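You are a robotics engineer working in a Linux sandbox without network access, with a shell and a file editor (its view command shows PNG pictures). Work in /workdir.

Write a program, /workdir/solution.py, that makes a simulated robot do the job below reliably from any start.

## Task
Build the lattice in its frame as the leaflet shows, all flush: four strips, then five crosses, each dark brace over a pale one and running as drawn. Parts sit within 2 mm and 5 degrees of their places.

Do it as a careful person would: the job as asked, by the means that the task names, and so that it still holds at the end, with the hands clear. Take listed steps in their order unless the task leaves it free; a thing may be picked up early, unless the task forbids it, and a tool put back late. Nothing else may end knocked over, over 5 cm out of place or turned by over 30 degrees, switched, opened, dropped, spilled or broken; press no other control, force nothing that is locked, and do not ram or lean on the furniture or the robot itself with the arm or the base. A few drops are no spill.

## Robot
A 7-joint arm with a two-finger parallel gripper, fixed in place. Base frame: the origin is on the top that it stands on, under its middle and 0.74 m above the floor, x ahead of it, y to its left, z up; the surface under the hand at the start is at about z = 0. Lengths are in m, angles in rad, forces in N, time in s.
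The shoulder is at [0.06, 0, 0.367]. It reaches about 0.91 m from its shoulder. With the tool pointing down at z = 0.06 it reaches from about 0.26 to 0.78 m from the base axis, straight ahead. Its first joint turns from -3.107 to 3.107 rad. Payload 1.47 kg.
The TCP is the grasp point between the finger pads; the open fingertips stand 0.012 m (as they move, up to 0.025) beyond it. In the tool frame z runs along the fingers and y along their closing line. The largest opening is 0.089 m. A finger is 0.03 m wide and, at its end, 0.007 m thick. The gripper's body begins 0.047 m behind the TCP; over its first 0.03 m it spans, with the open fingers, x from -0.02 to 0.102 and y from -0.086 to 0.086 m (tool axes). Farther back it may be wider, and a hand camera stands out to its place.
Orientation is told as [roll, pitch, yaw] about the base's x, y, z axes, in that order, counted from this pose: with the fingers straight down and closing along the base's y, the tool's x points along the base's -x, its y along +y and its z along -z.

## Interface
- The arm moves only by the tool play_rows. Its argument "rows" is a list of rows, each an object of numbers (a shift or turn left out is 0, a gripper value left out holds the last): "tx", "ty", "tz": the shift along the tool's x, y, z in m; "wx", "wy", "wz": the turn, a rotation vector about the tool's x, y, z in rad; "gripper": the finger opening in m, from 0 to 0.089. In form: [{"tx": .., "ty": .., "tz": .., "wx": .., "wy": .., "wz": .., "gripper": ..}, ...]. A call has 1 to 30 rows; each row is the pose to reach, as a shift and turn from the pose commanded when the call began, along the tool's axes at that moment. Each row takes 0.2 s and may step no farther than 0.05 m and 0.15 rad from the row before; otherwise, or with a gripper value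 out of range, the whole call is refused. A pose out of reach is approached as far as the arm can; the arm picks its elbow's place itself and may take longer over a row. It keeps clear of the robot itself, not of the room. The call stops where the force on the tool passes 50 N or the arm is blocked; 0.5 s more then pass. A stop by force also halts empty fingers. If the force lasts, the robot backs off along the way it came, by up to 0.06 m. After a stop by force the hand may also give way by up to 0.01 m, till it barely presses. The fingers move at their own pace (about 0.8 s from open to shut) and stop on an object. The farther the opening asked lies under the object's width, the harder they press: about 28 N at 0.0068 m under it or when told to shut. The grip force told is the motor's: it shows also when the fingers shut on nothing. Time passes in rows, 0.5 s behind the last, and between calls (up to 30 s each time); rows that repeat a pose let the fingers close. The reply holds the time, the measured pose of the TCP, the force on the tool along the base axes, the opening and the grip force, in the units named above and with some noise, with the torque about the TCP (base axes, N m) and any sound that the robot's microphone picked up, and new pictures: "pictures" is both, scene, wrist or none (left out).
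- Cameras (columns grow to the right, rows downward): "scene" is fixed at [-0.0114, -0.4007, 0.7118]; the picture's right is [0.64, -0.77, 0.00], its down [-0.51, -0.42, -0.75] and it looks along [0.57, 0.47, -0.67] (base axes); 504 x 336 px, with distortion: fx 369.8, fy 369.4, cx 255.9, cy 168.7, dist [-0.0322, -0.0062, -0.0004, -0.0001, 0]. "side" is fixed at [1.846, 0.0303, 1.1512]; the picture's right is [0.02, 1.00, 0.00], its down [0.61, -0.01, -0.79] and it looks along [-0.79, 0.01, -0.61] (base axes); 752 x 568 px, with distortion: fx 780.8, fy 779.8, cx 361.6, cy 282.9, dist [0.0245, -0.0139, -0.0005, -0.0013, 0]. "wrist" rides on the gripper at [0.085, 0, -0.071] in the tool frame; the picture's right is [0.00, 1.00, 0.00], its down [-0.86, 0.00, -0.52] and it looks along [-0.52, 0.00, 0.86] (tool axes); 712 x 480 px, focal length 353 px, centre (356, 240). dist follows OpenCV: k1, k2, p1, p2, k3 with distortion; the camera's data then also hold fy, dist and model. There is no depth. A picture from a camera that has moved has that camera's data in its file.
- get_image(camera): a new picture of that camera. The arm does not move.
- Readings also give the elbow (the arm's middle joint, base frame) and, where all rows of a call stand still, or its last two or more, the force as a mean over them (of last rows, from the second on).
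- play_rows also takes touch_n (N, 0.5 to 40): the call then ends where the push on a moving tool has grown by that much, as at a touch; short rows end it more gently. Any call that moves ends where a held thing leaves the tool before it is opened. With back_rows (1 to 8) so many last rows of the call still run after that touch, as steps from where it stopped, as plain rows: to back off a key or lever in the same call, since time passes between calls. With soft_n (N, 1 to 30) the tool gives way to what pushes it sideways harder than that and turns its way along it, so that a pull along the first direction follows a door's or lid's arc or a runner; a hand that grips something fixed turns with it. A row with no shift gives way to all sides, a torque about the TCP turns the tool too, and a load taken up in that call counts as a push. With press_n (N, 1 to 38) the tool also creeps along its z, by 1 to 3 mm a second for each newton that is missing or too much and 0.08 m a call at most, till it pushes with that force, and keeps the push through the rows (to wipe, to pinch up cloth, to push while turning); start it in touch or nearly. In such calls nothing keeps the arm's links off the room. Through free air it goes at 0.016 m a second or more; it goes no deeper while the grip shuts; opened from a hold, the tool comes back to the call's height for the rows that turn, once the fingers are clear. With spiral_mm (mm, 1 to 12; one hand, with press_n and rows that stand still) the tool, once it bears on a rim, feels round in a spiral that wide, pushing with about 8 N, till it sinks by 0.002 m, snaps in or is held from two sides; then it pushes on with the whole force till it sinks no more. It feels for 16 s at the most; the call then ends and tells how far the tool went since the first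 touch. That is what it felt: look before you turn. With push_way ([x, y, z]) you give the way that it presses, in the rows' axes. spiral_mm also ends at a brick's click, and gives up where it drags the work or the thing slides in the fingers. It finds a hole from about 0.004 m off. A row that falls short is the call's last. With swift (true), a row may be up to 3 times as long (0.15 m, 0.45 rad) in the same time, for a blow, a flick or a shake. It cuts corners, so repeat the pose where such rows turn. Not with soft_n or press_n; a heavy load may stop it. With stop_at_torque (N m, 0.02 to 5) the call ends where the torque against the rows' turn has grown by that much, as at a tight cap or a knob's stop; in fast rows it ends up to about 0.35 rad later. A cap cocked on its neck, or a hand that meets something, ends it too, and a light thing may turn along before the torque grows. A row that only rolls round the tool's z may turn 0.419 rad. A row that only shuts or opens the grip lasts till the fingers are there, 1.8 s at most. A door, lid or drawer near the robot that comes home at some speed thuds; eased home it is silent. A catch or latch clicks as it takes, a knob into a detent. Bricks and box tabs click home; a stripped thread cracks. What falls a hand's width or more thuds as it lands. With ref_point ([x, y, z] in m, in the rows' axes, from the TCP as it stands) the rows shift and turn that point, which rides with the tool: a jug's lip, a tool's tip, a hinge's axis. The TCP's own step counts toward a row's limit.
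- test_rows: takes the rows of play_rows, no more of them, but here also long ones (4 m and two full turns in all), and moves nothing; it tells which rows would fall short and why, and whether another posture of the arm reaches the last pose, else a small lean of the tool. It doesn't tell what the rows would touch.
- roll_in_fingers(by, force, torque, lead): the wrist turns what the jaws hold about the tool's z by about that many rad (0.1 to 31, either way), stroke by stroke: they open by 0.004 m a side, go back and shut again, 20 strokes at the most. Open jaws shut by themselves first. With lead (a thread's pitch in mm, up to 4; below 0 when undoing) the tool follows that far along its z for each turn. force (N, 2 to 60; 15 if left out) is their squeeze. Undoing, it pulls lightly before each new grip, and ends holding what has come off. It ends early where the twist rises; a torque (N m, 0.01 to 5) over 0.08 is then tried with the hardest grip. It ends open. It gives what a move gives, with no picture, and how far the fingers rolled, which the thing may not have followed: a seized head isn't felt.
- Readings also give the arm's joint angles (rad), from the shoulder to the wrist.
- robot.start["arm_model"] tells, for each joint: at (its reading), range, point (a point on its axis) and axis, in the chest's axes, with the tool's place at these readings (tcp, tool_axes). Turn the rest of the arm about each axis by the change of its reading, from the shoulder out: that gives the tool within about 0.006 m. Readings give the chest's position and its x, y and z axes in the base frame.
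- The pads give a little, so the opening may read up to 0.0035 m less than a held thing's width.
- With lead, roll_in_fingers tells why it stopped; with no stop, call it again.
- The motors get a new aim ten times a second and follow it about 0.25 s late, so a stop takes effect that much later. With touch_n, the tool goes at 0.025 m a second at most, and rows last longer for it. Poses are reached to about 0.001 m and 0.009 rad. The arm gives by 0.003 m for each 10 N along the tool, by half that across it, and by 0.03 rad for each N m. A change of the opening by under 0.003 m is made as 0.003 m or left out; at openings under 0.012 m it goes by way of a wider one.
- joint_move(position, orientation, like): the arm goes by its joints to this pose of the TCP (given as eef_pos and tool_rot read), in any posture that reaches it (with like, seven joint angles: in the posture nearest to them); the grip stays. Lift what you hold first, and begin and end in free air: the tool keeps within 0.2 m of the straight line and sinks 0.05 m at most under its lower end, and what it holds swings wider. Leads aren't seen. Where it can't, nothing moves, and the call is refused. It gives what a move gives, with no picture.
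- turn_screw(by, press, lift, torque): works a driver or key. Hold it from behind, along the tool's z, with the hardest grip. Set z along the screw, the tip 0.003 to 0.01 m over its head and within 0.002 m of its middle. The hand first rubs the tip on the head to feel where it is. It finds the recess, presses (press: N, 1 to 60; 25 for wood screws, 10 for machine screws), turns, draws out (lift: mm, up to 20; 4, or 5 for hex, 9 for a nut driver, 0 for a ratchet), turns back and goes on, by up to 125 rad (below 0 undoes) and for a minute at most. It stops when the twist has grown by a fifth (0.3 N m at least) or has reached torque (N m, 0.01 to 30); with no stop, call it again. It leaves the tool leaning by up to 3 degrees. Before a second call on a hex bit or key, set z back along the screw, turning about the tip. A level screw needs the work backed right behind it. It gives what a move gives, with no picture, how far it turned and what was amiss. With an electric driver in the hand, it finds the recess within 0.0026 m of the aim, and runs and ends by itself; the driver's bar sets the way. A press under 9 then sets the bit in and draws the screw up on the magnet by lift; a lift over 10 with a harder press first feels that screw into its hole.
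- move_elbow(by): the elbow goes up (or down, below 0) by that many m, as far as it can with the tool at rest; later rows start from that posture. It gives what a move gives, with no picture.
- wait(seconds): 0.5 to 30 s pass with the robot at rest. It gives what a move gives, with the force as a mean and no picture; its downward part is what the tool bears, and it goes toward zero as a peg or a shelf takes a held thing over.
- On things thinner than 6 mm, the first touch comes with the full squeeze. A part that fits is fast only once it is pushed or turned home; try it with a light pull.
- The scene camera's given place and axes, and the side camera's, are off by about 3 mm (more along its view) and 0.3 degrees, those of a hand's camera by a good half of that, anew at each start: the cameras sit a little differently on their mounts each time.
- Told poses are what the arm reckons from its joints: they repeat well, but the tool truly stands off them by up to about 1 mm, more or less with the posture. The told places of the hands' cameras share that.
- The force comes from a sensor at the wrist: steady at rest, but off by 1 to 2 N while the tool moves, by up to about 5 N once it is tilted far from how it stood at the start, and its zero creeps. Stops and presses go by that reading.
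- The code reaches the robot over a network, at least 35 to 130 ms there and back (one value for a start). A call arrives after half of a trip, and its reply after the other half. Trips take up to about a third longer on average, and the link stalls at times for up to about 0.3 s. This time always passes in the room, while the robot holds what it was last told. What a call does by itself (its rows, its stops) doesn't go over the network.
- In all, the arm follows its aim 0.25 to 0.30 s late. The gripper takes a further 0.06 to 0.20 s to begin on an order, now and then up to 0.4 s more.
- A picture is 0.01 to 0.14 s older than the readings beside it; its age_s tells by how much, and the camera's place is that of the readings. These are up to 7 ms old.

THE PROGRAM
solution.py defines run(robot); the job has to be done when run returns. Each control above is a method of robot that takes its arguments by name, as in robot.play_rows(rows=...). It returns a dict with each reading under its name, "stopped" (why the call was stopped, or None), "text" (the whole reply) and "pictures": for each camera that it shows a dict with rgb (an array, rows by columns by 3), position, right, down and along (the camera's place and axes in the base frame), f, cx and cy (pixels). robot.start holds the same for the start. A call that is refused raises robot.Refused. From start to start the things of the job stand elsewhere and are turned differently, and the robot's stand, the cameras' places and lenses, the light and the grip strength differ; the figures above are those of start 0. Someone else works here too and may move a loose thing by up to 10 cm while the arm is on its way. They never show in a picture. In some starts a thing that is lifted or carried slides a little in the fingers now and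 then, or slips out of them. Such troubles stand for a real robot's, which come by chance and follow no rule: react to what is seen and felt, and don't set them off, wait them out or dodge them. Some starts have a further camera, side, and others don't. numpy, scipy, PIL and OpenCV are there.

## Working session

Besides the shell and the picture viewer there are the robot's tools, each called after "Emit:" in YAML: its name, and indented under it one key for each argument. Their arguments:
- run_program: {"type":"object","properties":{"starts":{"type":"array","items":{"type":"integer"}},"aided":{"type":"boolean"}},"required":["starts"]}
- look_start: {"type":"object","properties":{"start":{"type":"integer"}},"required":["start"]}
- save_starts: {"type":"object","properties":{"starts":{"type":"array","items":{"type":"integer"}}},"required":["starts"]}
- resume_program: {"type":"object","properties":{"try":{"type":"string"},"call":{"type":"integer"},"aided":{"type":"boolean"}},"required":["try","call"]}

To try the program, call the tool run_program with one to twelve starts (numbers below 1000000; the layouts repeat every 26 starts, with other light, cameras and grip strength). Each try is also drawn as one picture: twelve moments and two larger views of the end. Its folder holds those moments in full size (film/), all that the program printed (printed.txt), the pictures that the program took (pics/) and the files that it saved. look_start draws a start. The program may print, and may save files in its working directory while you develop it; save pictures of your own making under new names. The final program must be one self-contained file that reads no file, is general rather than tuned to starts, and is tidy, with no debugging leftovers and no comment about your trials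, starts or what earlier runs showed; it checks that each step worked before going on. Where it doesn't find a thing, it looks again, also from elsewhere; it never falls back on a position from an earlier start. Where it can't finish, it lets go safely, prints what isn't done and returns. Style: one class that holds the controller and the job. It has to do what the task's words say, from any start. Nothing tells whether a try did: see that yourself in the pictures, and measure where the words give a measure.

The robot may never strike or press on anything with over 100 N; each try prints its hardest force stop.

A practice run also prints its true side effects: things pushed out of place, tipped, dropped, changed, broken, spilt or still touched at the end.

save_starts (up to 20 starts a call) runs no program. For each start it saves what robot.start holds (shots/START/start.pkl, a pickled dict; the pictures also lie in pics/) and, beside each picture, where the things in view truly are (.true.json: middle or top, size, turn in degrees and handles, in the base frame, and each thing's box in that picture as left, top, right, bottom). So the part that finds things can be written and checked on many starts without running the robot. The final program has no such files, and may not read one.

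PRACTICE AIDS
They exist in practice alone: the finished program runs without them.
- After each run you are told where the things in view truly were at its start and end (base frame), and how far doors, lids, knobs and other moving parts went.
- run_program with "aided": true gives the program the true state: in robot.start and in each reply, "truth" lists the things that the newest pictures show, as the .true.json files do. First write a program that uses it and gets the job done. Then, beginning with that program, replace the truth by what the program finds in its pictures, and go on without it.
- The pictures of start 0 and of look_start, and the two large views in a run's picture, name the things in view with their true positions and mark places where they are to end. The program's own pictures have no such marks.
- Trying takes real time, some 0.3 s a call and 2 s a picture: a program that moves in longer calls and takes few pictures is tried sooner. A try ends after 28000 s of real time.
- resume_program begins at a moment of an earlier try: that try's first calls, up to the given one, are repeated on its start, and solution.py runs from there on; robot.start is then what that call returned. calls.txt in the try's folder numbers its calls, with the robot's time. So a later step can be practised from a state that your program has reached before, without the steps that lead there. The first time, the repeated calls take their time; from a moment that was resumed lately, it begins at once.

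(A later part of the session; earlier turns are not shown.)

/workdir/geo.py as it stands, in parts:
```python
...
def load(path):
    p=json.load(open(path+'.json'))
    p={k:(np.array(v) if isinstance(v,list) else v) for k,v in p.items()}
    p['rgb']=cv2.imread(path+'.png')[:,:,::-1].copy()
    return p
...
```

View /workdir/v/a.png

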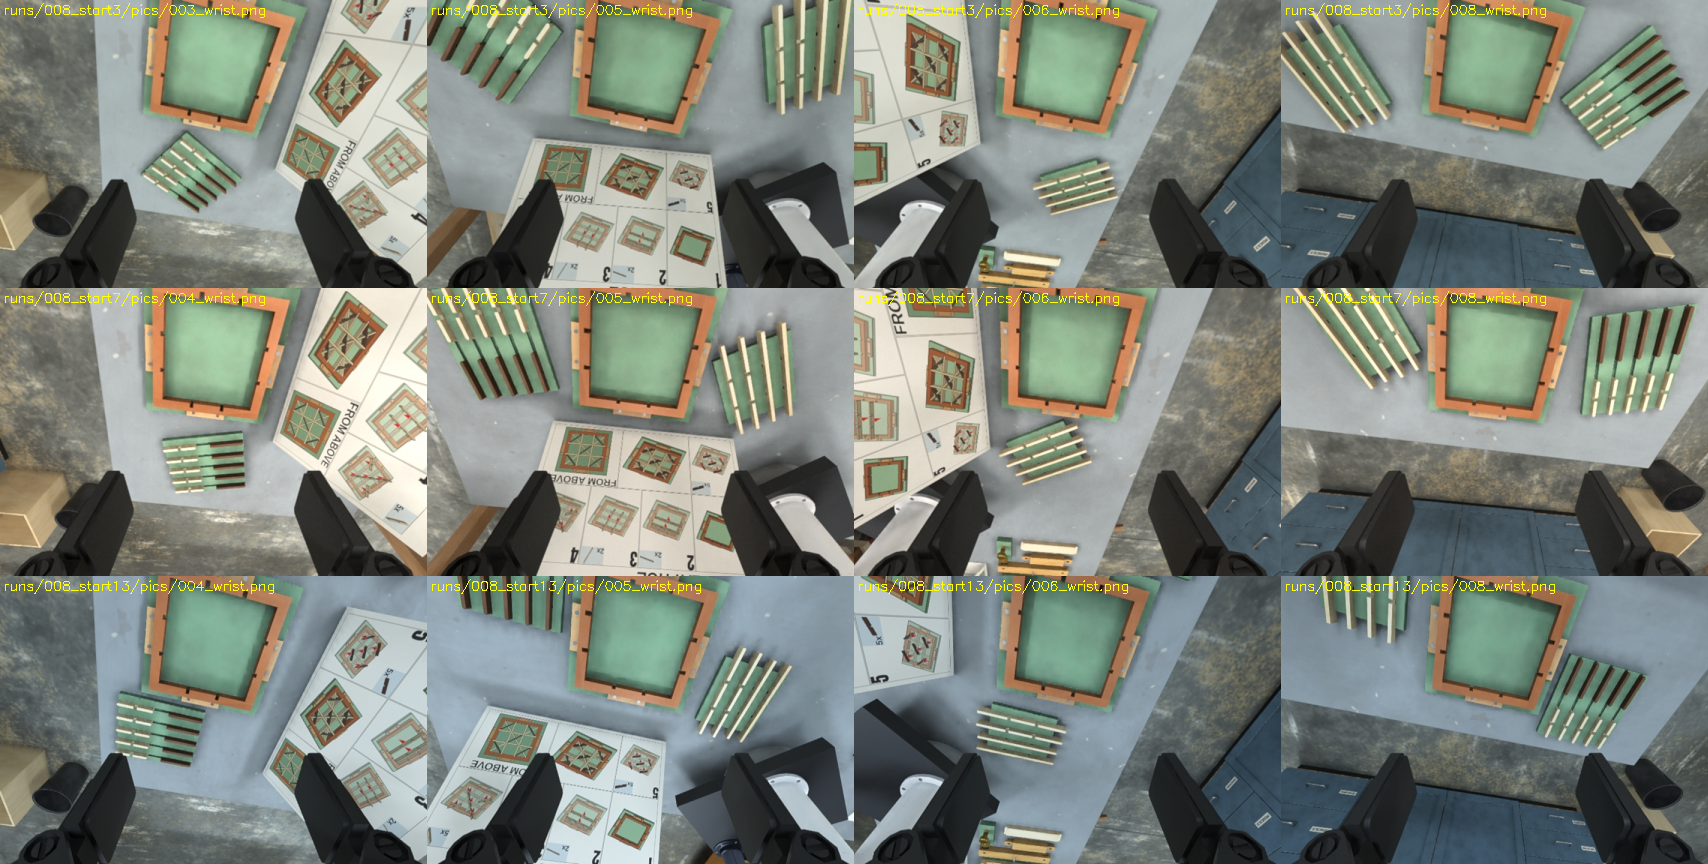

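```bash
cd /workdir && ls && cat base.py && cat geo.py && cat meas.py
```

```text
base.py
geo.py
kin.py
leaf.py
meas.py
meas2.py
mont.py
pics
reach.py
runs
shots
solution.py
start0
t.py
tab.py
v
import numpy as np, cv2, pickle
from scipy.spatial.transform import Rotation as Rot
R0=np.diag([-1.,1,-1])
def Rz(a): return Rot.from_rotvec([0,0,a]).as_matrix()
def Ry(a): return Rot.from_rotvec([0,a,0]).as_matrix()
def wrap(a): return (a+np.pi)%(2*np.pi)-np.pi
def ori(head,lean=0): return Rz(head+np.pi)@Ry(-lean)@R0
class Base:
    def __init__(s,robot):
        s.r=robot; s.last=st=robot.start; s.sync()
        m=st['arm_model']; s.at=np.array(m['at']); s.lim=np.array(m['range'])
        c=np.array(st['chest position']); s.pt=np.array(m['point'])+c; s.ax=np.array(m['axis']); s.ax/=np.linalg.norm(s.ax,axis=1)[:,None]
        s.tcp=np.array(m['tcp'])+c; s.Rt=np.array(m['tool_axes']).T
    def fk(s,q):
        R=np.eye(3); t=np.zeros(3); P=[];A=[]
        Rs=Rot.from_rotvec(s.ax*(np.asarray(q)-s.at)[:,None]).as_matrix()
        for i in range(7):
            P.append(R@s.pt[i]+t); A.append(R@s.ax[i])
            t=t+R@(s.pt[i]-Rs[i]@s.pt[i]); R=R@Rs[i]
        return R@s.tcp+t,R@s.Rt,np.array(P),np.array(A)
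    def ik(s,p,R):
        az=np.arctan2(p[1],p[0]-.06)
        q=np.array([az,.5,0,1.8,0,.8,wrap(az-np.arctan2(R[1,0],R[0,0]))])
        for _ in range(60):
            a,B,P,A=s.fk(q)
            e=np.r_[p-a,Rot.from_matrix(R@B.T).as_rotvec()*.3]
            J=np.vstack([np.cross(A,a-P).T,A.T*.3]); J[:,2]=0
            q=np.clip(q+np.clip(J.T@np.linalg.solve(J@J.T+1e-4*np.eye(6),e),-.3,.3),s.lim[:,0],s.lim[:,1])
        return q,np.linalg.norm(e)
    def meas(s):
        return np.array(s.last['eef_pos']), Rot.from_euler('xyz',s.last['tool_rot']).as_matrix()@R0
    def sync(s): s.p,s.R=s.meas()
    def rows(s,p,R,step=0.045,turn=0.14,grip=None,hold=1):
        d=s.R.T@(np.asarray(p)-s.p); w=Rot.from_matrix(s.R.T@R).as_rotvec()
        n=max(1,int(np.ceil(max(np.linalg.norm(d)/step,np.linalg.norm(w)/turn))))
        out=[]
        for k in list(range(1,n+1))+[n]*hold:
            r=dict(zip(('tx','ty','tz','wx','wy','wz'),map(float,np.r_[d,w]*k/n)))
            if grip is not None: r['gripper']=grip
            out.append(r)
        return out
    def rep(s,tag,p,R):
        mp,mR=s.meas()
        print(tag,np.round(p,4),'err',np.round((mp-p)*1e3,1),np.round(Rot.from_matrix(mR@R.T).as_rotvec(),4),'F',s.last['ft_force'],'g',s.last['gripper_width'],s.last['grasp_force'],'q',s.last['joint angles'],'t',s.last['time_s'],[ (k,v) for k,v in s.last.items() if k not in ('text','time_s','eef_pos','tool_rot','ft_force','ft_torque','gripper_width','grasp_force','joint angles','elbow','chest position','chest axes','truth','pictures') and v])
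    def go(s,p,R,step=0.045,turn=0.14,grip=None,hold=1,**kw):
        rows=s.rows(p,R,step,turn,grip,hold)
        s.last=s.r.play_rows(rows=rows,**kw)
        if s.last['stopped'] or 'out of reach' in s.last['text']: s.sync()
        else: s.p,s.R=np.array(p,float),R
        s.rep('go',p,R)
        return s.last
    def jm(s,p,R):
        p=np.array(p,float); q,e=s.ik(p,R)
        s.last=s.r.joint_move(position=list(map(float,p)),orientation=list(map(float,Rot.from_matrix(R@R0).as_euler('xyz'))),like=list(map(float,q)))
        s.p,s.R=p,R
        s.rep('jm',p,R); print('   like',q.round(3),e)
import numpy as np, cv2, json, pickle
def load(path):
    p=json.load(open(path+'.json'))
    p={k:(np.array(v) if isinstance(v,list) else v) for k,v in p.items()}
    p['rgb']=cv2.imread(path+'.png')[:,:,::-1].copy()
    return p
def axes(p): return np.array([p['right'],p['down'],p['along']])
def project(p,X):
    c=(np.asarray(X,float)-p['position'])@axes(p).T
    x=c[...,0]/c[...,2]; y=c[...,1]/c[...,2]
    if 'dist' in p:
        k1,k2,p1,p2,k3=p['dist']; r2=x*x+y*y; g=1+k1*r2+k2*r2*r2+k3*r2**3
        x,y=x*g+2*p1*x*y+p2*(r2+2*x*x),y*g+p1*(r2+2*y*y)+2*p2*x*y
    return np.stack([p['cx']+p['f']*x,p['cy']+p.get('fy',p['f'])*y],-1)
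def back(p,uv,z):
    uv=np.asarray(uv,float)
    d=np.stack([(uv[...,0]-p['cx'])/p['f'],(uv[...,1]-p['cy'])/p.get('fy',p['f']),np.ones(uv.shape[:-1])],-1)@axes(p)
    return p['position']+d*((z-p['position'][2])/d[...,2])[...,None]
def ortho(p,c,yaw,z,half,res):
    n=int(2*half/res)
    a=(np.arange(n)-(n-1)/2)*res
    U,V=np.meshgrid(a,-a)
    X=np.stack([c[0]+U*np.cos(yaw)-V*np.sin(yaw),c[1]+U*np.sin(yaw)+V*np.cos(yaw),np.full_like(U,z)],-1)
    uv=project(p,X).astype(np.float32)
    return cv2.remap(p['rgb'],uv[...,0],uv[...,1],cv2.INTER_CUBIC)
from geo import *
from scipy.spatial.transform import Rotation as Rot
from scipy.optimize import least_squares
from scipy.ndimage import map_coordinates, gaussian_filter1d
np.set_printoptions(precision=3,suppress=True,linewidth=160)
def corr(p,h):
    q=dict(p); A=axes(p); q['position']=p['position']+h[:3]@A*1e-3
    B=Rot.from_rotvec(h[3:6]*1e-3).as_matrix().T@A
    q['right'],q['down'],q['along']=B; q['f']=p['f']*(1+h[6]*1e-3); q['cx']=p['cx']+h[7]; q['cy']=p['cy']+h[8]
    return q
def seg(a,b,n,m=0.12):
    t=np.linspace(m,1-m,n)[:,None]; a=np.array(a,float); b=np.array(b,float)
    return np.c_[a+t*(b-a),np.tile((b-a)/np.linalg.norm(b-a),(n,1))]
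def place(E,x,y,a):
    R=Rot.from_rotvec([0,0,a]).as_matrix()
    return np.c_[E[:,:3]@R.T+[x,y,0],E[:,3:]@R.T]*[1e-3,1e-3,1e-3,1,1,1]
def find(p,E,w):
    uv=project(p,E[:,:3]); t=project(p,E[:,:3]+E[:,3:]*1e-4)-uv; t/=np.linalg.norm(t,axis=1)[:,None]; n=np.c_[-t[:,1],t[:,0]]
    s=np.arange(-w-2,w+2.01,.25); im=p['rgb'].astype(np.float32)
    pr=0
    for k in (-1,0,1):
        G=(uv[:,None]+n[:,None]*s[None,:,None]+t[:,None]*k).astype(np.float32)
        pr=pr+cv2.remap(im,G[...,0],G[...,1],cv2.INTER_CUBIC)/3
    g=np.linalg.norm(gaussian_filter1d(pr,2.5,axis=1,order=1),axis=2)*4
    i=g[:,8:-8].argmax(1)+8; r=np.arange(len(i)); a,b,c=g[r,i-1],g[r,i],g[r,i+1]
    d=s[i]+.25*.5*(a-c)/np.minimum(a-2*b+c,-1e-6)
    ok=(b>8)&(b>=a)&(b>=c)&(uv[:,0]>w+3)&(uv[:,0]<708-w)&(uv[:,1]>w+3)&(uv[:,1]<476-w)&(pr.sum(2).min(1)>0)
    ok&=~((uv[:,1]>290)&((uv[:,0]<222)|(uv[:,0]>478)))
    return uv+n*d[:,None],n,ok
def frame(g):
    a,b,c,w,dl,ds,zt,zb=g; out=[]
    for k in range(4):
        d=dl if k%2==0 else ds; L=[seg([b,-b,zt],[b,b,zt],30,.03)]
        for y0,y1 in((-a,-c-w/2),(-c+w/2,c-w/2),(c+w/2,a)):
            L.append(seg([a,y0,zt],[a,y1,zt],10)); L.append(seg([a,y0,zb],[a,y1,zb],6,.2))
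        for s in(-1,1):
            L+= [seg([a+d,s*c-w/2,zt],[a+d,s*c+w/2,zt],3,.3)]+[seg([a,s*c+e*w/2,zt],[a+d,s*c+e*w/2,zt],3,.3) for e in(-1,1)]
        E=np.vstack(L); R=Rot.from_rotvec([0,0,k*np.pi/2]).as_matrix(); out.append(np.c_[E[:,:3]@R.T,E[:,3:]@R.T])
    return np.vstack(out)
def fit(pics,model,x0,sig,ws):
    x=x0.copy()
    for w in ws:
        M=[find(corr(p,x[:9]),model(x,i),w) for i,p in enumerate(pics)]
        def res(x): return np.concatenate([(((project(corr(p,x[:9]),model(x,i)[:,:3])-m)*n).sum(1))[ok] for i,(p,(m,n,ok)) in enumerate(zip(pics,M))]+[(x-x0)/sig*.3])
        o=least_squares(res,x,loss='cauchy',f_scale=max(.25,w/8),x_scale=sig); x=o.x
        print(w,len(o.fun),np.median(abs(o.fun)).round(3),x)
    return x
if __name__=='__main__':
    pics=[load(f'runs/005_start0/pics/{n:03d}_wrist') for n in (0,8,9,10,11,13,22)]
    x0=np.r_[np.zeros(9),494.5,104.5,44.6,89,107,31,8,10,5,32,12]
    sig=np.r_[1,1,1,1,1,1,.01,.1,.1,50,50,50,np.ones(8)*.3]
    x=fit(pics,lambda x,i:place(frame(x[12:]),x[9],x[10],np.radians(x[11])),x0,sig,[12,10,8,6,4]); sig=np.r_[2,2,2,3,3,3,.01,1,1,50,50,50,np.ones(8)*20]; x=fit(pics,lambda x,i:place(frame(x[12:]),x[9],x[10],np.radians(x[11])),x,sig,[4,3,2,2])
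    np.save('v/x.npy',x)
    from mont import mont
    ims=[]
    for p in pics[1:5]:
        im=p['rgb'][:,:,::-1].copy()
        for u in project(corr(p,x[:9]),place(frame(x[12:]),x[9],x[10],np.radians(x[11]))[:,:3]): cv2.circle(im,tuple(np.round(u).astype(int)),1,(255,0,0),-1)
        ims.append(im)
    mont(ims,'v/a.png',2)
```

```bash
cd /workdir && cat meas2.py reach.py t.py leaf.py solution.py; cat mont.py
```

```text
from meas import *
h=np.array([1.326,0.675,2.808,-3.6,5.3,-0.2,0,-.2,-.2])
def brace(g,notch):
    sh,tip,e,t,nw,z=g; L=[]
    for s in(-1,1):
        for u in(-1,1):
            L+=[seg([s*(nw if notch else 0),u*t,z],[s*sh,u*t,z],10),seg([s*sh,u*t,z],[s*tip,u*e,z],4,.3)]
        if notch: L+=[seg([s*nw,-t,z],[s*nw,t,z],4,.3)]
        L+=[seg([s*tip,-e,z],[s*tip,e,z],2,.45)]
    return np.vstack(L)
def fit2(pics,model,x0,sig,ws):
    x=x0.copy()
    for w in ws:
        M=[find(p,model(x,i),w) for i,p in enumerate(pics)]
        def res(x): return np.concatenate([(((project(p,model(x,i)[:,:3])-m)*n).sum(1))[ok] for i,(p,(m,n,ok)) in enumerate(zip(pics,M))]+[(x-x0)/sig*.3])
        o=least_squares(res,x,loss='cauchy',f_scale=max(.25,w/8),x_scale=sig); x=o.x
    print(len(o.fun),np.median(abs(o.fun)).round(3),x)
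    return x
P=lambda n:corr(load(f'runs/005_start0/pics/{n:03d}_wrist'),h)
for n,c,notch in((20,(709,272),1),(20,(681,253),1),(19,(737,291),1),(21,(647,363),0),(19,(676,382),0),(22,(681,253),1)):
    x0=np.r_[c,124,35.8,38.5,.4,3,4,28]
    x=fit2([P(n)],lambda x,i:place(brace(x[3:],notch),x[0],x[1],np.radians(x[2])),x0,np.r_[5,5,5,.05,.05,.05,.05,.05,.001],[6,4,3])
    x=fit2([P(n)],lambda x,i:place(brace(x[3:],notch),x[0],x[1],np.radians(x[2])),x,np.r_[5,5,5,3,3,3,3,3,.001],[2,2,1.5,1.5])
def strip(g):
    l,t,c,nw,z=g; L=[]
    for u in(-1,1):
        for a,b in((-l,-c-nw),(-c+nw,c-nw),(c+nw,l)): L+=[seg([a,u*t,z],[b,u*t,z],10)]
        for a in (l,c+nw,c-nw): L+=[seg([u*a,-t,z],[u*a,t,z],4,.3)]
    return np.vstack(L)
for c in((407,-97),(374,-105)):
    x0=np.r_[c,104,99.5,3,31,4,28]
    x=fit2([P(16)],lambda x,i:place(strip(x[3:]),x[0],x[1],np.radians(x[2])),x0,np.r_[5,5,5,.05,.05,.05,.05,.001],[6,4,3])
    x=fit2([P(16)],lambda x,i:place(strip(x[3:]),x[0],x[1],np.radians(x[2])),x,np.r_[5,5,5,3,3,3,3,.001],[2,2,1.5])
# groove, notch
p=P(20); print('groove',back(p,[[390+20/4,95+98/4],[390,95+192/4]],.014)*1e3)
p=P(22); g=back(p,[[240+85/4,150+68/4],[240+168/4,150+68/4]],.014)*1e3; g=back(p,[[240+385/4,150+68/4],[240+468/4,150+68/4]],.014)*1e3;print('groove w',np.linalg.norm(g[0]-g[1]))
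p=P(20); g=back(p,[[240+528/4,95+150/4],[240+608/4,95+150/4]],.018)*1e3;print('notch w',np.linalg.norm(g[0]-g[1]))
p=P(10); g=back(p,[[250+88/4,350+113/4],[250+133/4,350+113/4]],.012)*1e3;print('slot w',np.linalg.norm(g[0]-g[1]))
# base plate
for s in (0,8,25,22):
    p=load(f'shots/{s}/pics/000_side')
    pts={0:[[290,184],[421,186],[293,144]],8:[[291,136],[301,69],[450,143]],25:[[245,177],[443,149],[209,121]],22:[[583,312],[697,237]]}[s]
    print(s,back(p,pts,.10).round(3))
import json,glob,os,numpy as np
from scipy.spatial.transform import Rotation as Rot
S=np.array([.06,0,.367])
def stretch(tip,R,t):
    z=R[:,2]; p=tip-t*z; h=p-.247*z-S; h[2]=0; d=h-z*(h@z); d/=np.linalg.norm(d)
    return np.linalg.norm(p-.247*z-.076*d-S)
def best(c,yaw,t,rollmax):
    for pitch in range(0,46,1):
        for sg in(1,-1):
            for roll in (0,rollmax,-rollmax):
                R=Rot.from_euler('ZYX',[yaw,sg*pitch,roll+180],degrees=True).as_matrix()
                if .16<stretch(np.array([c[0],c[1],.019]),R,t)<.641: return pitch,roll
    return None
for s in range(26):
    th={}
    for f in glob.glob(f'shots/{s}/pics/*.true.json'):
        for t in json.load(open(f))['things']: th[(t['name'],tuple(t['centre']))]=t
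    out=[]
    for (n,c),t in th.items():
        if 'rack' in n or n=='leaflet': continue
        b=best(c,t['yaw'],.025,0)
        if b!=(0,0): out.append(f"{n[:5]} f{b and b[0]} f5:{(best(c,t['yaw'],.025,5) or [None])[0]} e{(best(c,t['yaw']+90,.015,0) or [None])[0]}")
    print(s,' | '.join(out))
from geo import *
from mont import mont
import os,time
res=.003
def find(st):
    xs=np.arange(-.1,.9,res); ys=np.arange(-.8,.8,res); X=np.stack(np.broadcast_arrays(xs[None],ys[:,None],.03),-1)
    tot=0;cnt=0
    for c,p in st['pictures'].items():
        if c=='side': continue
        f=p['rgb'].astype(np.float32)+8; u=np.clip(np.log(f[...,0]/f[...,1]),-.3,.4)
        uv=project(p,X).astype(np.float32); ok=((X-p['position'])@p['along']>.35*np.linalg.norm(X-p['position'],axis=2))&(uv[...,0]>0)&(uv[...,1]>0)&(uv[...,0]<u.shape[1]-1)&(uv[...,1]<u.shape[0]-1)
        tot=tot+cv2.remap(u,uv[...,0],uv[...,1],1)*ok; cnt=cnt+ok
    m=(tot/np.maximum(cnt,1)).astype(np.float32)
    a=np.arange(-60,61)*res; best=[]
    for yaw in np.radians(np.arange(0,90,2)):
        d=np.maximum(abs(a[None]*np.cos(yaw)+a[:,None]*np.sin(yaw)),abs(-a[None]*np.sin(yaw)+a[:,None]*np.cos(yaw)))
        r=(d>.09)&(d<.108); i=d<.075; o=(d>.113)&(d<.128)
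        k=(r/r.sum()-.6*i/i.sum()-.4*o/o.sum()).astype(np.float32)
        sc=cv2.filter2D(m,-1,k,borderType=cv2.BORDER_CONSTANT); _,v,_,l=cv2.minMaxLoc(sc); best.append((v,xs[l[0]],ys[l[1]],np.degrees(yaw)))
    b=max(best); sec=max([x[0] for x in best if np.hypot(x[1]-b[1],x[2]-b[2])>.1] or [0])
    return np.round(b,3),round(sec,2)
for s in range(26):
    if os.path.exists(f'shots/{s}/start.pkl'):
        t=time.time(); print(s,*find(pickle.load(open(f'shots/{s}/start.pkl','rb'))),round(time.time()-t,1))
from geo import *
from mont import mont
import glob,os
ims=[];lab=[]
for s in range(26):
    if not os.path.exists(f'shots/{s}/start.pkl'): continue
    L=None
    for f in glob.glob(f'shots/{s}/pics/*.true.json'):
        for t in json.load(open(f))['things']:
            if t['name']=='leaflet': L=t
    if L is None: continue
    a=np.radians(L['yaw']); ex=np.array([np.cos(a),np.sin(a),0]); ey=np.array([-np.sin(a),np.cos(a),0])
    c=np.array(L['centre']); c[2]=0
    o=c-ey*0.0965; t=np.radians(25); up=ey*np.sin(t)+np.array([0,0,np.cos(t)])
    U,V=np.meshgrid(np.arange(0.04,0.23,.001),np.arange(0.17,-0.02,-.001))
    X=o+U[...,None]*ex+V[...,None]*up
    for cam in ('side','wrist'):
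        p=load(f'shots/{s}/pics/000_{cam}')
        uv=project(p,X).astype(np.float32)
        ims.append(cv2.remap(p['rgb'],uv[...,0],uv[...,1],cv2.INTER_CUBIC)[:,:,::-1].copy()); lab.append(f'{s} {cam}')
mont(ims,'v/a.png',8,1.2,lab)
import numpy as np, cv2, pickle
from scipy.spatial.transform import Rotation as Rot
R0=np.diag([-1.,1,-1])
def Rz(a): return Rot.from_rotvec([0,0,a]).as_matrix()
def Ry(a): return Rot.from_rotvec([0,a,0]).as_matrix()
def wrap(a): return (a+np.pi)%(2*np.pi)-np.pi
def ori(head,lean=0): return Rz(head+np.pi)@Ry(-lean)@R0
class Base:
    def __init__(s,robot):
        s.r=robot; s.last=st=robot.start; s.sync()
        m=st['arm_model']; s.at=np.array(m['at']); s.lim=np.array(m['range'])
        c=np.array(st['chest position']); s.pt=np.array(m['point'])+c; s.ax=np.array(m['axis']); s.ax/=np.linalg.norm(s.ax,axis=1)[:,None]
        s.tcp=np.array(m['tcp'])+c; s.Rt=np.array(m['tool_axes']).T
    def fk(s,q):
        R=np.eye(3); t=np.zeros(3); P=[];A=[]
        Rs=Rot.from_rotvec(s.ax*(np.asarray(q)-s.at)[:,None]).as_matrix()
        for i in range(7):
            P.append(R@s.pt[i]+t); A.append(R@s.ax[i])
            t=t+R@(s.pt[i]-Rs[i]@s.pt[i]); R=R@Rs[i]
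        return R@s.tcp+t,R@s.Rt,np.array(P),np.array(A)
    def ik(s,p,R):
        az=np.arctan2(p[1],p[0]-.06)
        q=np.array([az,.5,0,1.8,0,.8,wrap(az-np.arctan2(R[1,0],R[0,0]))])
        for _ in range(60):
            a,B,P,A=s.fk(q)
            e=np.r_[p-a,Rot.from_matrix(R@B.T).as_rotvec()*.3]
            J=np.vstack([np.cross(A,a-P).T,A.T*.3]); J[:,2]=0
            q=np.clip(q+np.clip(J.T@np.linalg.solve(J@J.T+1e-4*np.eye(6),e),-.3,.3),s.lim[:,0],s.lim[:,1])
        return q,np.linalg.norm(e)
    def meas(s):
        return np.array(s.last['eef_pos']), Rot.from_euler('xyz',s.last['tool_rot']).as_matrix()@R0
    def sync(s): s.p,s.R=s.meas()
    def rows(s,p,R,step=0.045,turn=0.14,grip=None,hold=1):
        d=s.R.T@(np.asarray(p)-s.p); w=Rot.from_matrix(s.R.T@R).as_rotvec()
        n=max(1,int(np.ceil(max(np.linalg.norm(d)/step,np.linalg.norm(w)/turn))))
        out=[]
        for k in list(range(1,n+1))+[n]*hold:
            r=dict(zip(('tx','ty','tz','wx','wy','wz'),map(float,np.r_[d,w]*k/n)))
            if grip is not None: r['gripper']=grip
            out.append(r)
        return out
    def rep(s,tag,p,R):
        mp,mR=s.meas()
        print(tag,np.round(p,4),'err',np.round((mp-p)*1e3,1),np.round(Rot.from_matrix(mR@R.T).as_rotvec(),4),'F',s.last['ft_force'],'g',s.last['gripper_width'],s.last['grasp_force'],'q',s.last['joint angles'],'t',s.last['time_s'],[ (k,v) for k,v in s.last.items() if k not in ('text','time_s','eef_pos','tool_rot','ft_force','ft_torque','gripper_width','grasp_force','joint angles','elbow','chest position','chest axes','truth','pictures') and v])
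    def go(s,p,R,step=0.045,turn=0.14,grip=None,hold=1,**kw):
        rows=s.rows(p,R,step,turn,grip,hold)
        s.last=s.r.play_rows(rows=rows,**kw)
        if s.last['stopped'] or 'out of reach' in s.last['text']: s.sync()
        else: s.p,s.R=np.array(p,float),R
        s.rep('go',p,R)
        return s.last
    def jm(s,p,R):
        p=np.array(p,float); q,e=s.ik(p,R)
        s.last=s.r.joint_move(position=list(map(float,p)),orientation=list(map(float,Rot.from_matrix(R@R0).as_euler('xyz'))),like=list(map(float,q)))
        s.p,s.R=p,R
        s.rep('jm',p,R); print('   like',q.round(3),e)
def axes(p): return np.array([p['right'],p['down'],p['along']])
def project(p,X):
    c=(np.asarray(X,float)-p['position'])@axes(p).T
    x=c[...,0]/c[...,2]; y=c[...,1]/c[...,2]
    if 'dist' in p:
        k1,k2,p1,p2,k3=p['dist']; r2=x*x+y*y; g=1+k1*r2+k2*r2*r2+k3*r2**3
        x,y=x*g+2*p1*x*y+p2*(r2+2*x*x),y*g+p1*(r2+2*y*y)+2*p2*x*y
    return np.stack([p['cx']+p['f']*x,p['cy']+p.get('fy',p['f'])*y],-1)
res=.003
def find(st):
    xs=np.arange(-.1,.9,res); ys=np.arange(-.8,.8,res); X=np.stack(np.broadcast_arrays(xs[None],ys[:,None],.03),-1)
    tot=0;cnt=0
    for c,p in st['pictures'].items():
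        if c=='side': continue
        f=p['rgb'].astype(np.float32)+8; u=np.clip(np.log(f[...,0]/f[...,1]),-.3,.4)
        uv=project(p,X).astype(np.float32); ok=((X-p['position'])@p['along']>.35*np.linalg.norm(X-p['position'],axis=2))&(uv[...,0]>0)&(uv[...,1]>0)&(uv[...,0]<u.shape[1]-1)&(uv[...,1]<u.shape[0]-1)
        tot=tot+cv2.remap(u,uv[...,0],uv[...,1],1)*ok; cnt=cnt+ok
    m=(tot/np.maximum(cnt,1)).astype(np.float32)
    a=np.arange(-60,61)*res; best=[]
    for yaw in np.radians(np.arange(0,90,2)):
        d=np.maximum(abs(a[None]*np.cos(yaw)+a[:,None]*np.sin(yaw)),abs(-a[None]*np.sin(yaw)+a[:,None]*np.cos(yaw)))
        r=(d>.09)&(d<.108); i=d<.075; o=(d>.113)&(d<.128)
        k=(r/r.sum()-.6*i/i.sum()-.4*o/o.sum()).astype(np.float32)
        sc=cv2.filter2D(m,-1,k,borderType=cv2.BORDER_CONSTANT); _,v,_,l=cv2.minMaxLoc(sc); best.append((v,xs[l[0]],ys[l[1]],np.degrees(yaw)))
    b=max(best); sec=max([x[0] for x in best if np.hypot(x[1]-b[1],x[2]-b[2])>.1] or [0])
    return b

def run(robot):
    b=Base(robot); b.rep=lambda *a:None
    _,x,y,a=find(robot.start); az=np.arctan2(y,x-.06); d=np.radians
    b.go([b.p[0],b.p[1],.38],b.R)
    b.jm([x,y,.38],ori(az-d(135)))
    for h,z in ((-135,.36),(-45,.36),(45,.36),(135,.36),(90,.2),(0,.2),(-90,.2),(-45,.11),(45,.11)):
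        b.go([x,y,z],ori(az+d(h)),pictures='wrist')
import cv2, numpy as np, sys
def mont(files,out,cols=3,scale=1.0,labels=None):
    ims=[]
    for i,f in enumerate(files):
        im=cv2.imread(f) if isinstance(f,str) else f.copy()
        if scale!=1: im=cv2.resize(im,None,fx=scale,fy=scale,interpolation=cv2.INTER_AREA if scale<1 else cv2.INTER_CUBIC)
        l=labels[i] if labels else (f if isinstance(f,str) else '')
        cv2.putText(im,str(l),(3,14),0,0.45,(0,255,255),1)
        ims.append(im)
    h=max(i.shape[0] for i in ims); w=max(i.shape[1] for i in ims)
    rows=(len(ims)+cols-1)//cols
    M=np.zeros((rows*h,cols*w,3),np.uint8)
    for k,im in enumerate(ims):
        M[k//cols*h:k//cols*h+im.shape[0],k%cols*w:k%cols*w+im.shape[1]]=im
    cv2.imwrite(out,M)
if __name__=='__main__':
    mont(sys.argv[4:],sys.argv[1],int(sys.argv[2]),float(sys.argv[3]))
```

View /workdir/start0/pics/000_scene.png

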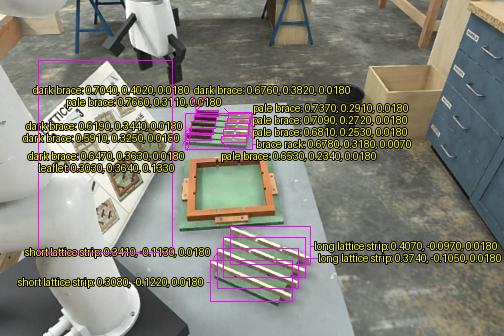

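```bash
cd /workdir && ls runs runs/008_start1 runs/008_start1/pics | head -80; python3 mont.py v/a.png 2 1 runs/008_start1/pics/00[1-4]_wrist.png; python3 - <<'E'
import json
print(json.load(open('/workdir/shots/1/pics/000_scene.true.json')))
E
```

```text
runs:
002_start1
004_start0
005_start0
006_start0
007_start0
008_start1
008_start13
008_start2
008_start3
008_start4
008_start7

runs/008_start1:
calls.txt
film
film.png
pics
printed.txt
solution.py

runs/008_start1/pics:
000_scene.json
000_scene.png
000_side.json
000_side.png
000_wrist.json
000_wrist.png
004_wrist.json
004_wrist.png
005_wrist.json
005_wrist.png
006_wrist.json
006_wrist.png
008_wrist.json
008_wrist.png
009_wrist.json
009_wrist.png
011_wrist.json
011_wrist.png
012_wrist.json
012_wrist.png
014_wrist.json
014_wrist.png
015_wrist.json
015_wrist.png
{'time_s': 0.0, 'things': [{'name': 'long lattice strip', 'centre': [0.358, -0.117, 0.018], 'size': [0.199, 0.006, 0.02], 'yaw': 98.0, 'tilt': 0, 'foot_top_z': [0.008, 0.028], 'box': [185, 125, 250, 136]}, {'name': 'long lattice strip', 'centre': [0.325, -0.122, 0.018], 'size': [0.199, 0.006, 0.02], 'yaw': 98.0, 'tilt': 0, 'foot_top_z': [0.008, 0.028], 'box': [188, 118, 252, 129]}, {'name': 'short lattice strip', 'centre': [0.291, -0.127, 0.018], 'size': [0.189, 0.006, 0.02], 'yaw': 98.0, 'tilt': 0, 'foot_top_z': [0.008, 0.028], 'box': [192, 112, 252, 122]}, {'name': 'short lattice strip', 'centre': [0.257, -0.132, 0.018], 'size': [0.189, 0.006, 0.02], 'yaw': 98.0, 'tilt': 0, 'foot_top_z': [0.008, 0.028], 'box': [195, 106, 253, 116]}, {'name': 'pale brace', 'centre': [0.715, 0.18, 0.018], 'size': [0.077, 0.006, 0.02], 'yaw': 151.0, 'tilt': 0, 'foot_top_z': [0.008, 0.028], 'box': [278, 236, 301, 262]}, {'name': 'pale brace', 'centre': [0.731, 0.209, 0.018], 'size':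 [0.077, 0.006, 0.02], 'yaw': 151.0, 'tilt': 0, 'foot_top_z': [0.008, 0.028], 'box': [289, 246, 313, 272]}, {'name': 'pale brace', 'centre': [0.748, 0.239, 0.018], 'size': [0.077, 0.006, 0.02], 'yaw': 151.0, 'tilt': 0, 'foot_top_z': [0.008, 0.028], 'box': [301, 255, 325, 282]}, {'name': 'pale brace', 'centre': [0.765, 0.268, 0.018], 'size': [0.077, 0.006, 0.02], 'yaw': 151.0, 'tilt': 0, 'foot_top_z': [0.008, 0.028], 'box': [314, 265, 338, 293]}, {'name': 'pale brace', 'centre': [0.782, 0.298, 0.018], 'size': [0.077, 0.006, 0.02], 'yaw': 151.0, 'tilt': 0, 'foot_top_z': [0.008, 0.028], 'box': [327, 275, 351, 304]}, {'name': 'dark brace', 'centre': [0.619, 0.234, 0.018], 'size': [0.077, 0.006, 0.02], 'yaw': 151.0, 'tilt': 0, 'foot_top_z': [0.008, 0.028], 'box': [310, 210, 330, 233]}, {'name': 'dark brace', 'centre': [0.636, 0.263, 0.018], 'size': [0.077, 0.006, 0.02], 'yaw': 151.0, 'tilt': 0, 'foot_top_z': [0.008, 0.028], 'box': [320, 217, 342, 241]}, {'name': 'dark brace', 'centre': [0.652, 0.293, 0.018], 'size': [0.077, 0.006, 0.02], 'yaw': 151.0, 'tilt': 0, 'foot_top_z': [0.008, 0.028], 'box': [333, 226, 355, 251]}, {'name': 'dark brace', 'centre': [0.669, 0.323, 0.018], 'size': [0.077, 0.006, 0.02], 'yaw': 151.0, 'tilt': 0, 'foot_top_z': [0.008, 0.028], 'box': [345, 234, 367, 260]}, {'name': 'dark brace', 'centre': [0.686, 0.352, 0.018], 'size': [0.077, 0.006, 0.02], 'yaw': 151.0, 'tilt': 0, 'foot_top_z': [0.008, 0.028], 'box': [358, 243, 380, 270]}, {'name': 'strip rack', 'centre': [0.308, -0.124, 0.007], 'size': [0.14, 0.15, 0.014], 'yaw': 8.0, 'tilt': 0, 'foot_top_z': [0.0, 0.014], 'box': [192, 111, 248, 141]}]}
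```

View /workdir/v/a.png

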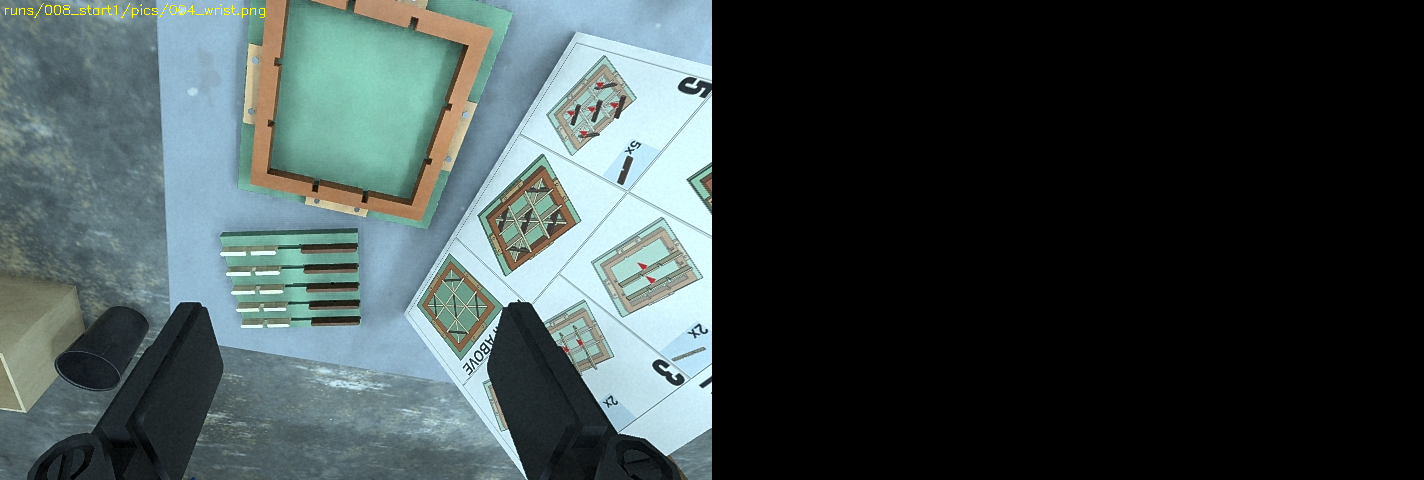

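```bash
cd /workdir && python3 mont.py v/a.png 2 1 runs/008_start3/pics/00[4568]_wrist.png; cat runs/008_start3/calls.txt | cut -c1-200; ls runs/006_start0/pics | tr '\n' ' '
```

```text
1 1.6 s play_rows
2 4.5 s joint_move
3 5.5 s play_rows
4 8.7 s play_rows
5 11.9 s play_rows
6 15.2 s play_rows
7 17.2 s play_rows
8 20.4 s play_rows
9 23.7 s play_rows
10 25.7 s play_rows
11 28.9 s play_rows
000_scene.json 000_scene.png 000_side.json 000_side.png 000_wrist.json 000_wrist.png 034_wrist.json 034_wrist.png 035_wrist.json 035_wrist.png 036_wrist.json 036_wrist.png 038_wrist.json 038_wrist.png 039_wrist.json 039_wrist.png 040_wrist.json 040_wrist.png 041_wrist.json 041_wrist.png 042_wrist.json 042_wrist.png 044_wrist.json 044_wrist.png 046_wrist.json 046_wrist.png 048_wrist.json 048_wrist.png 049_wrist.json 049_wrist.png 050_wrist.json 050_wrist.png 053_wrist.json 053_wrist.png 054_wrist.json 054_wrist.png 055_wrist.json 055_wrist.png 056_wrist.json 056_wrist.png 059_wrist.json 059_wrist.png 060_wrist.json 060_wrist.png 
```

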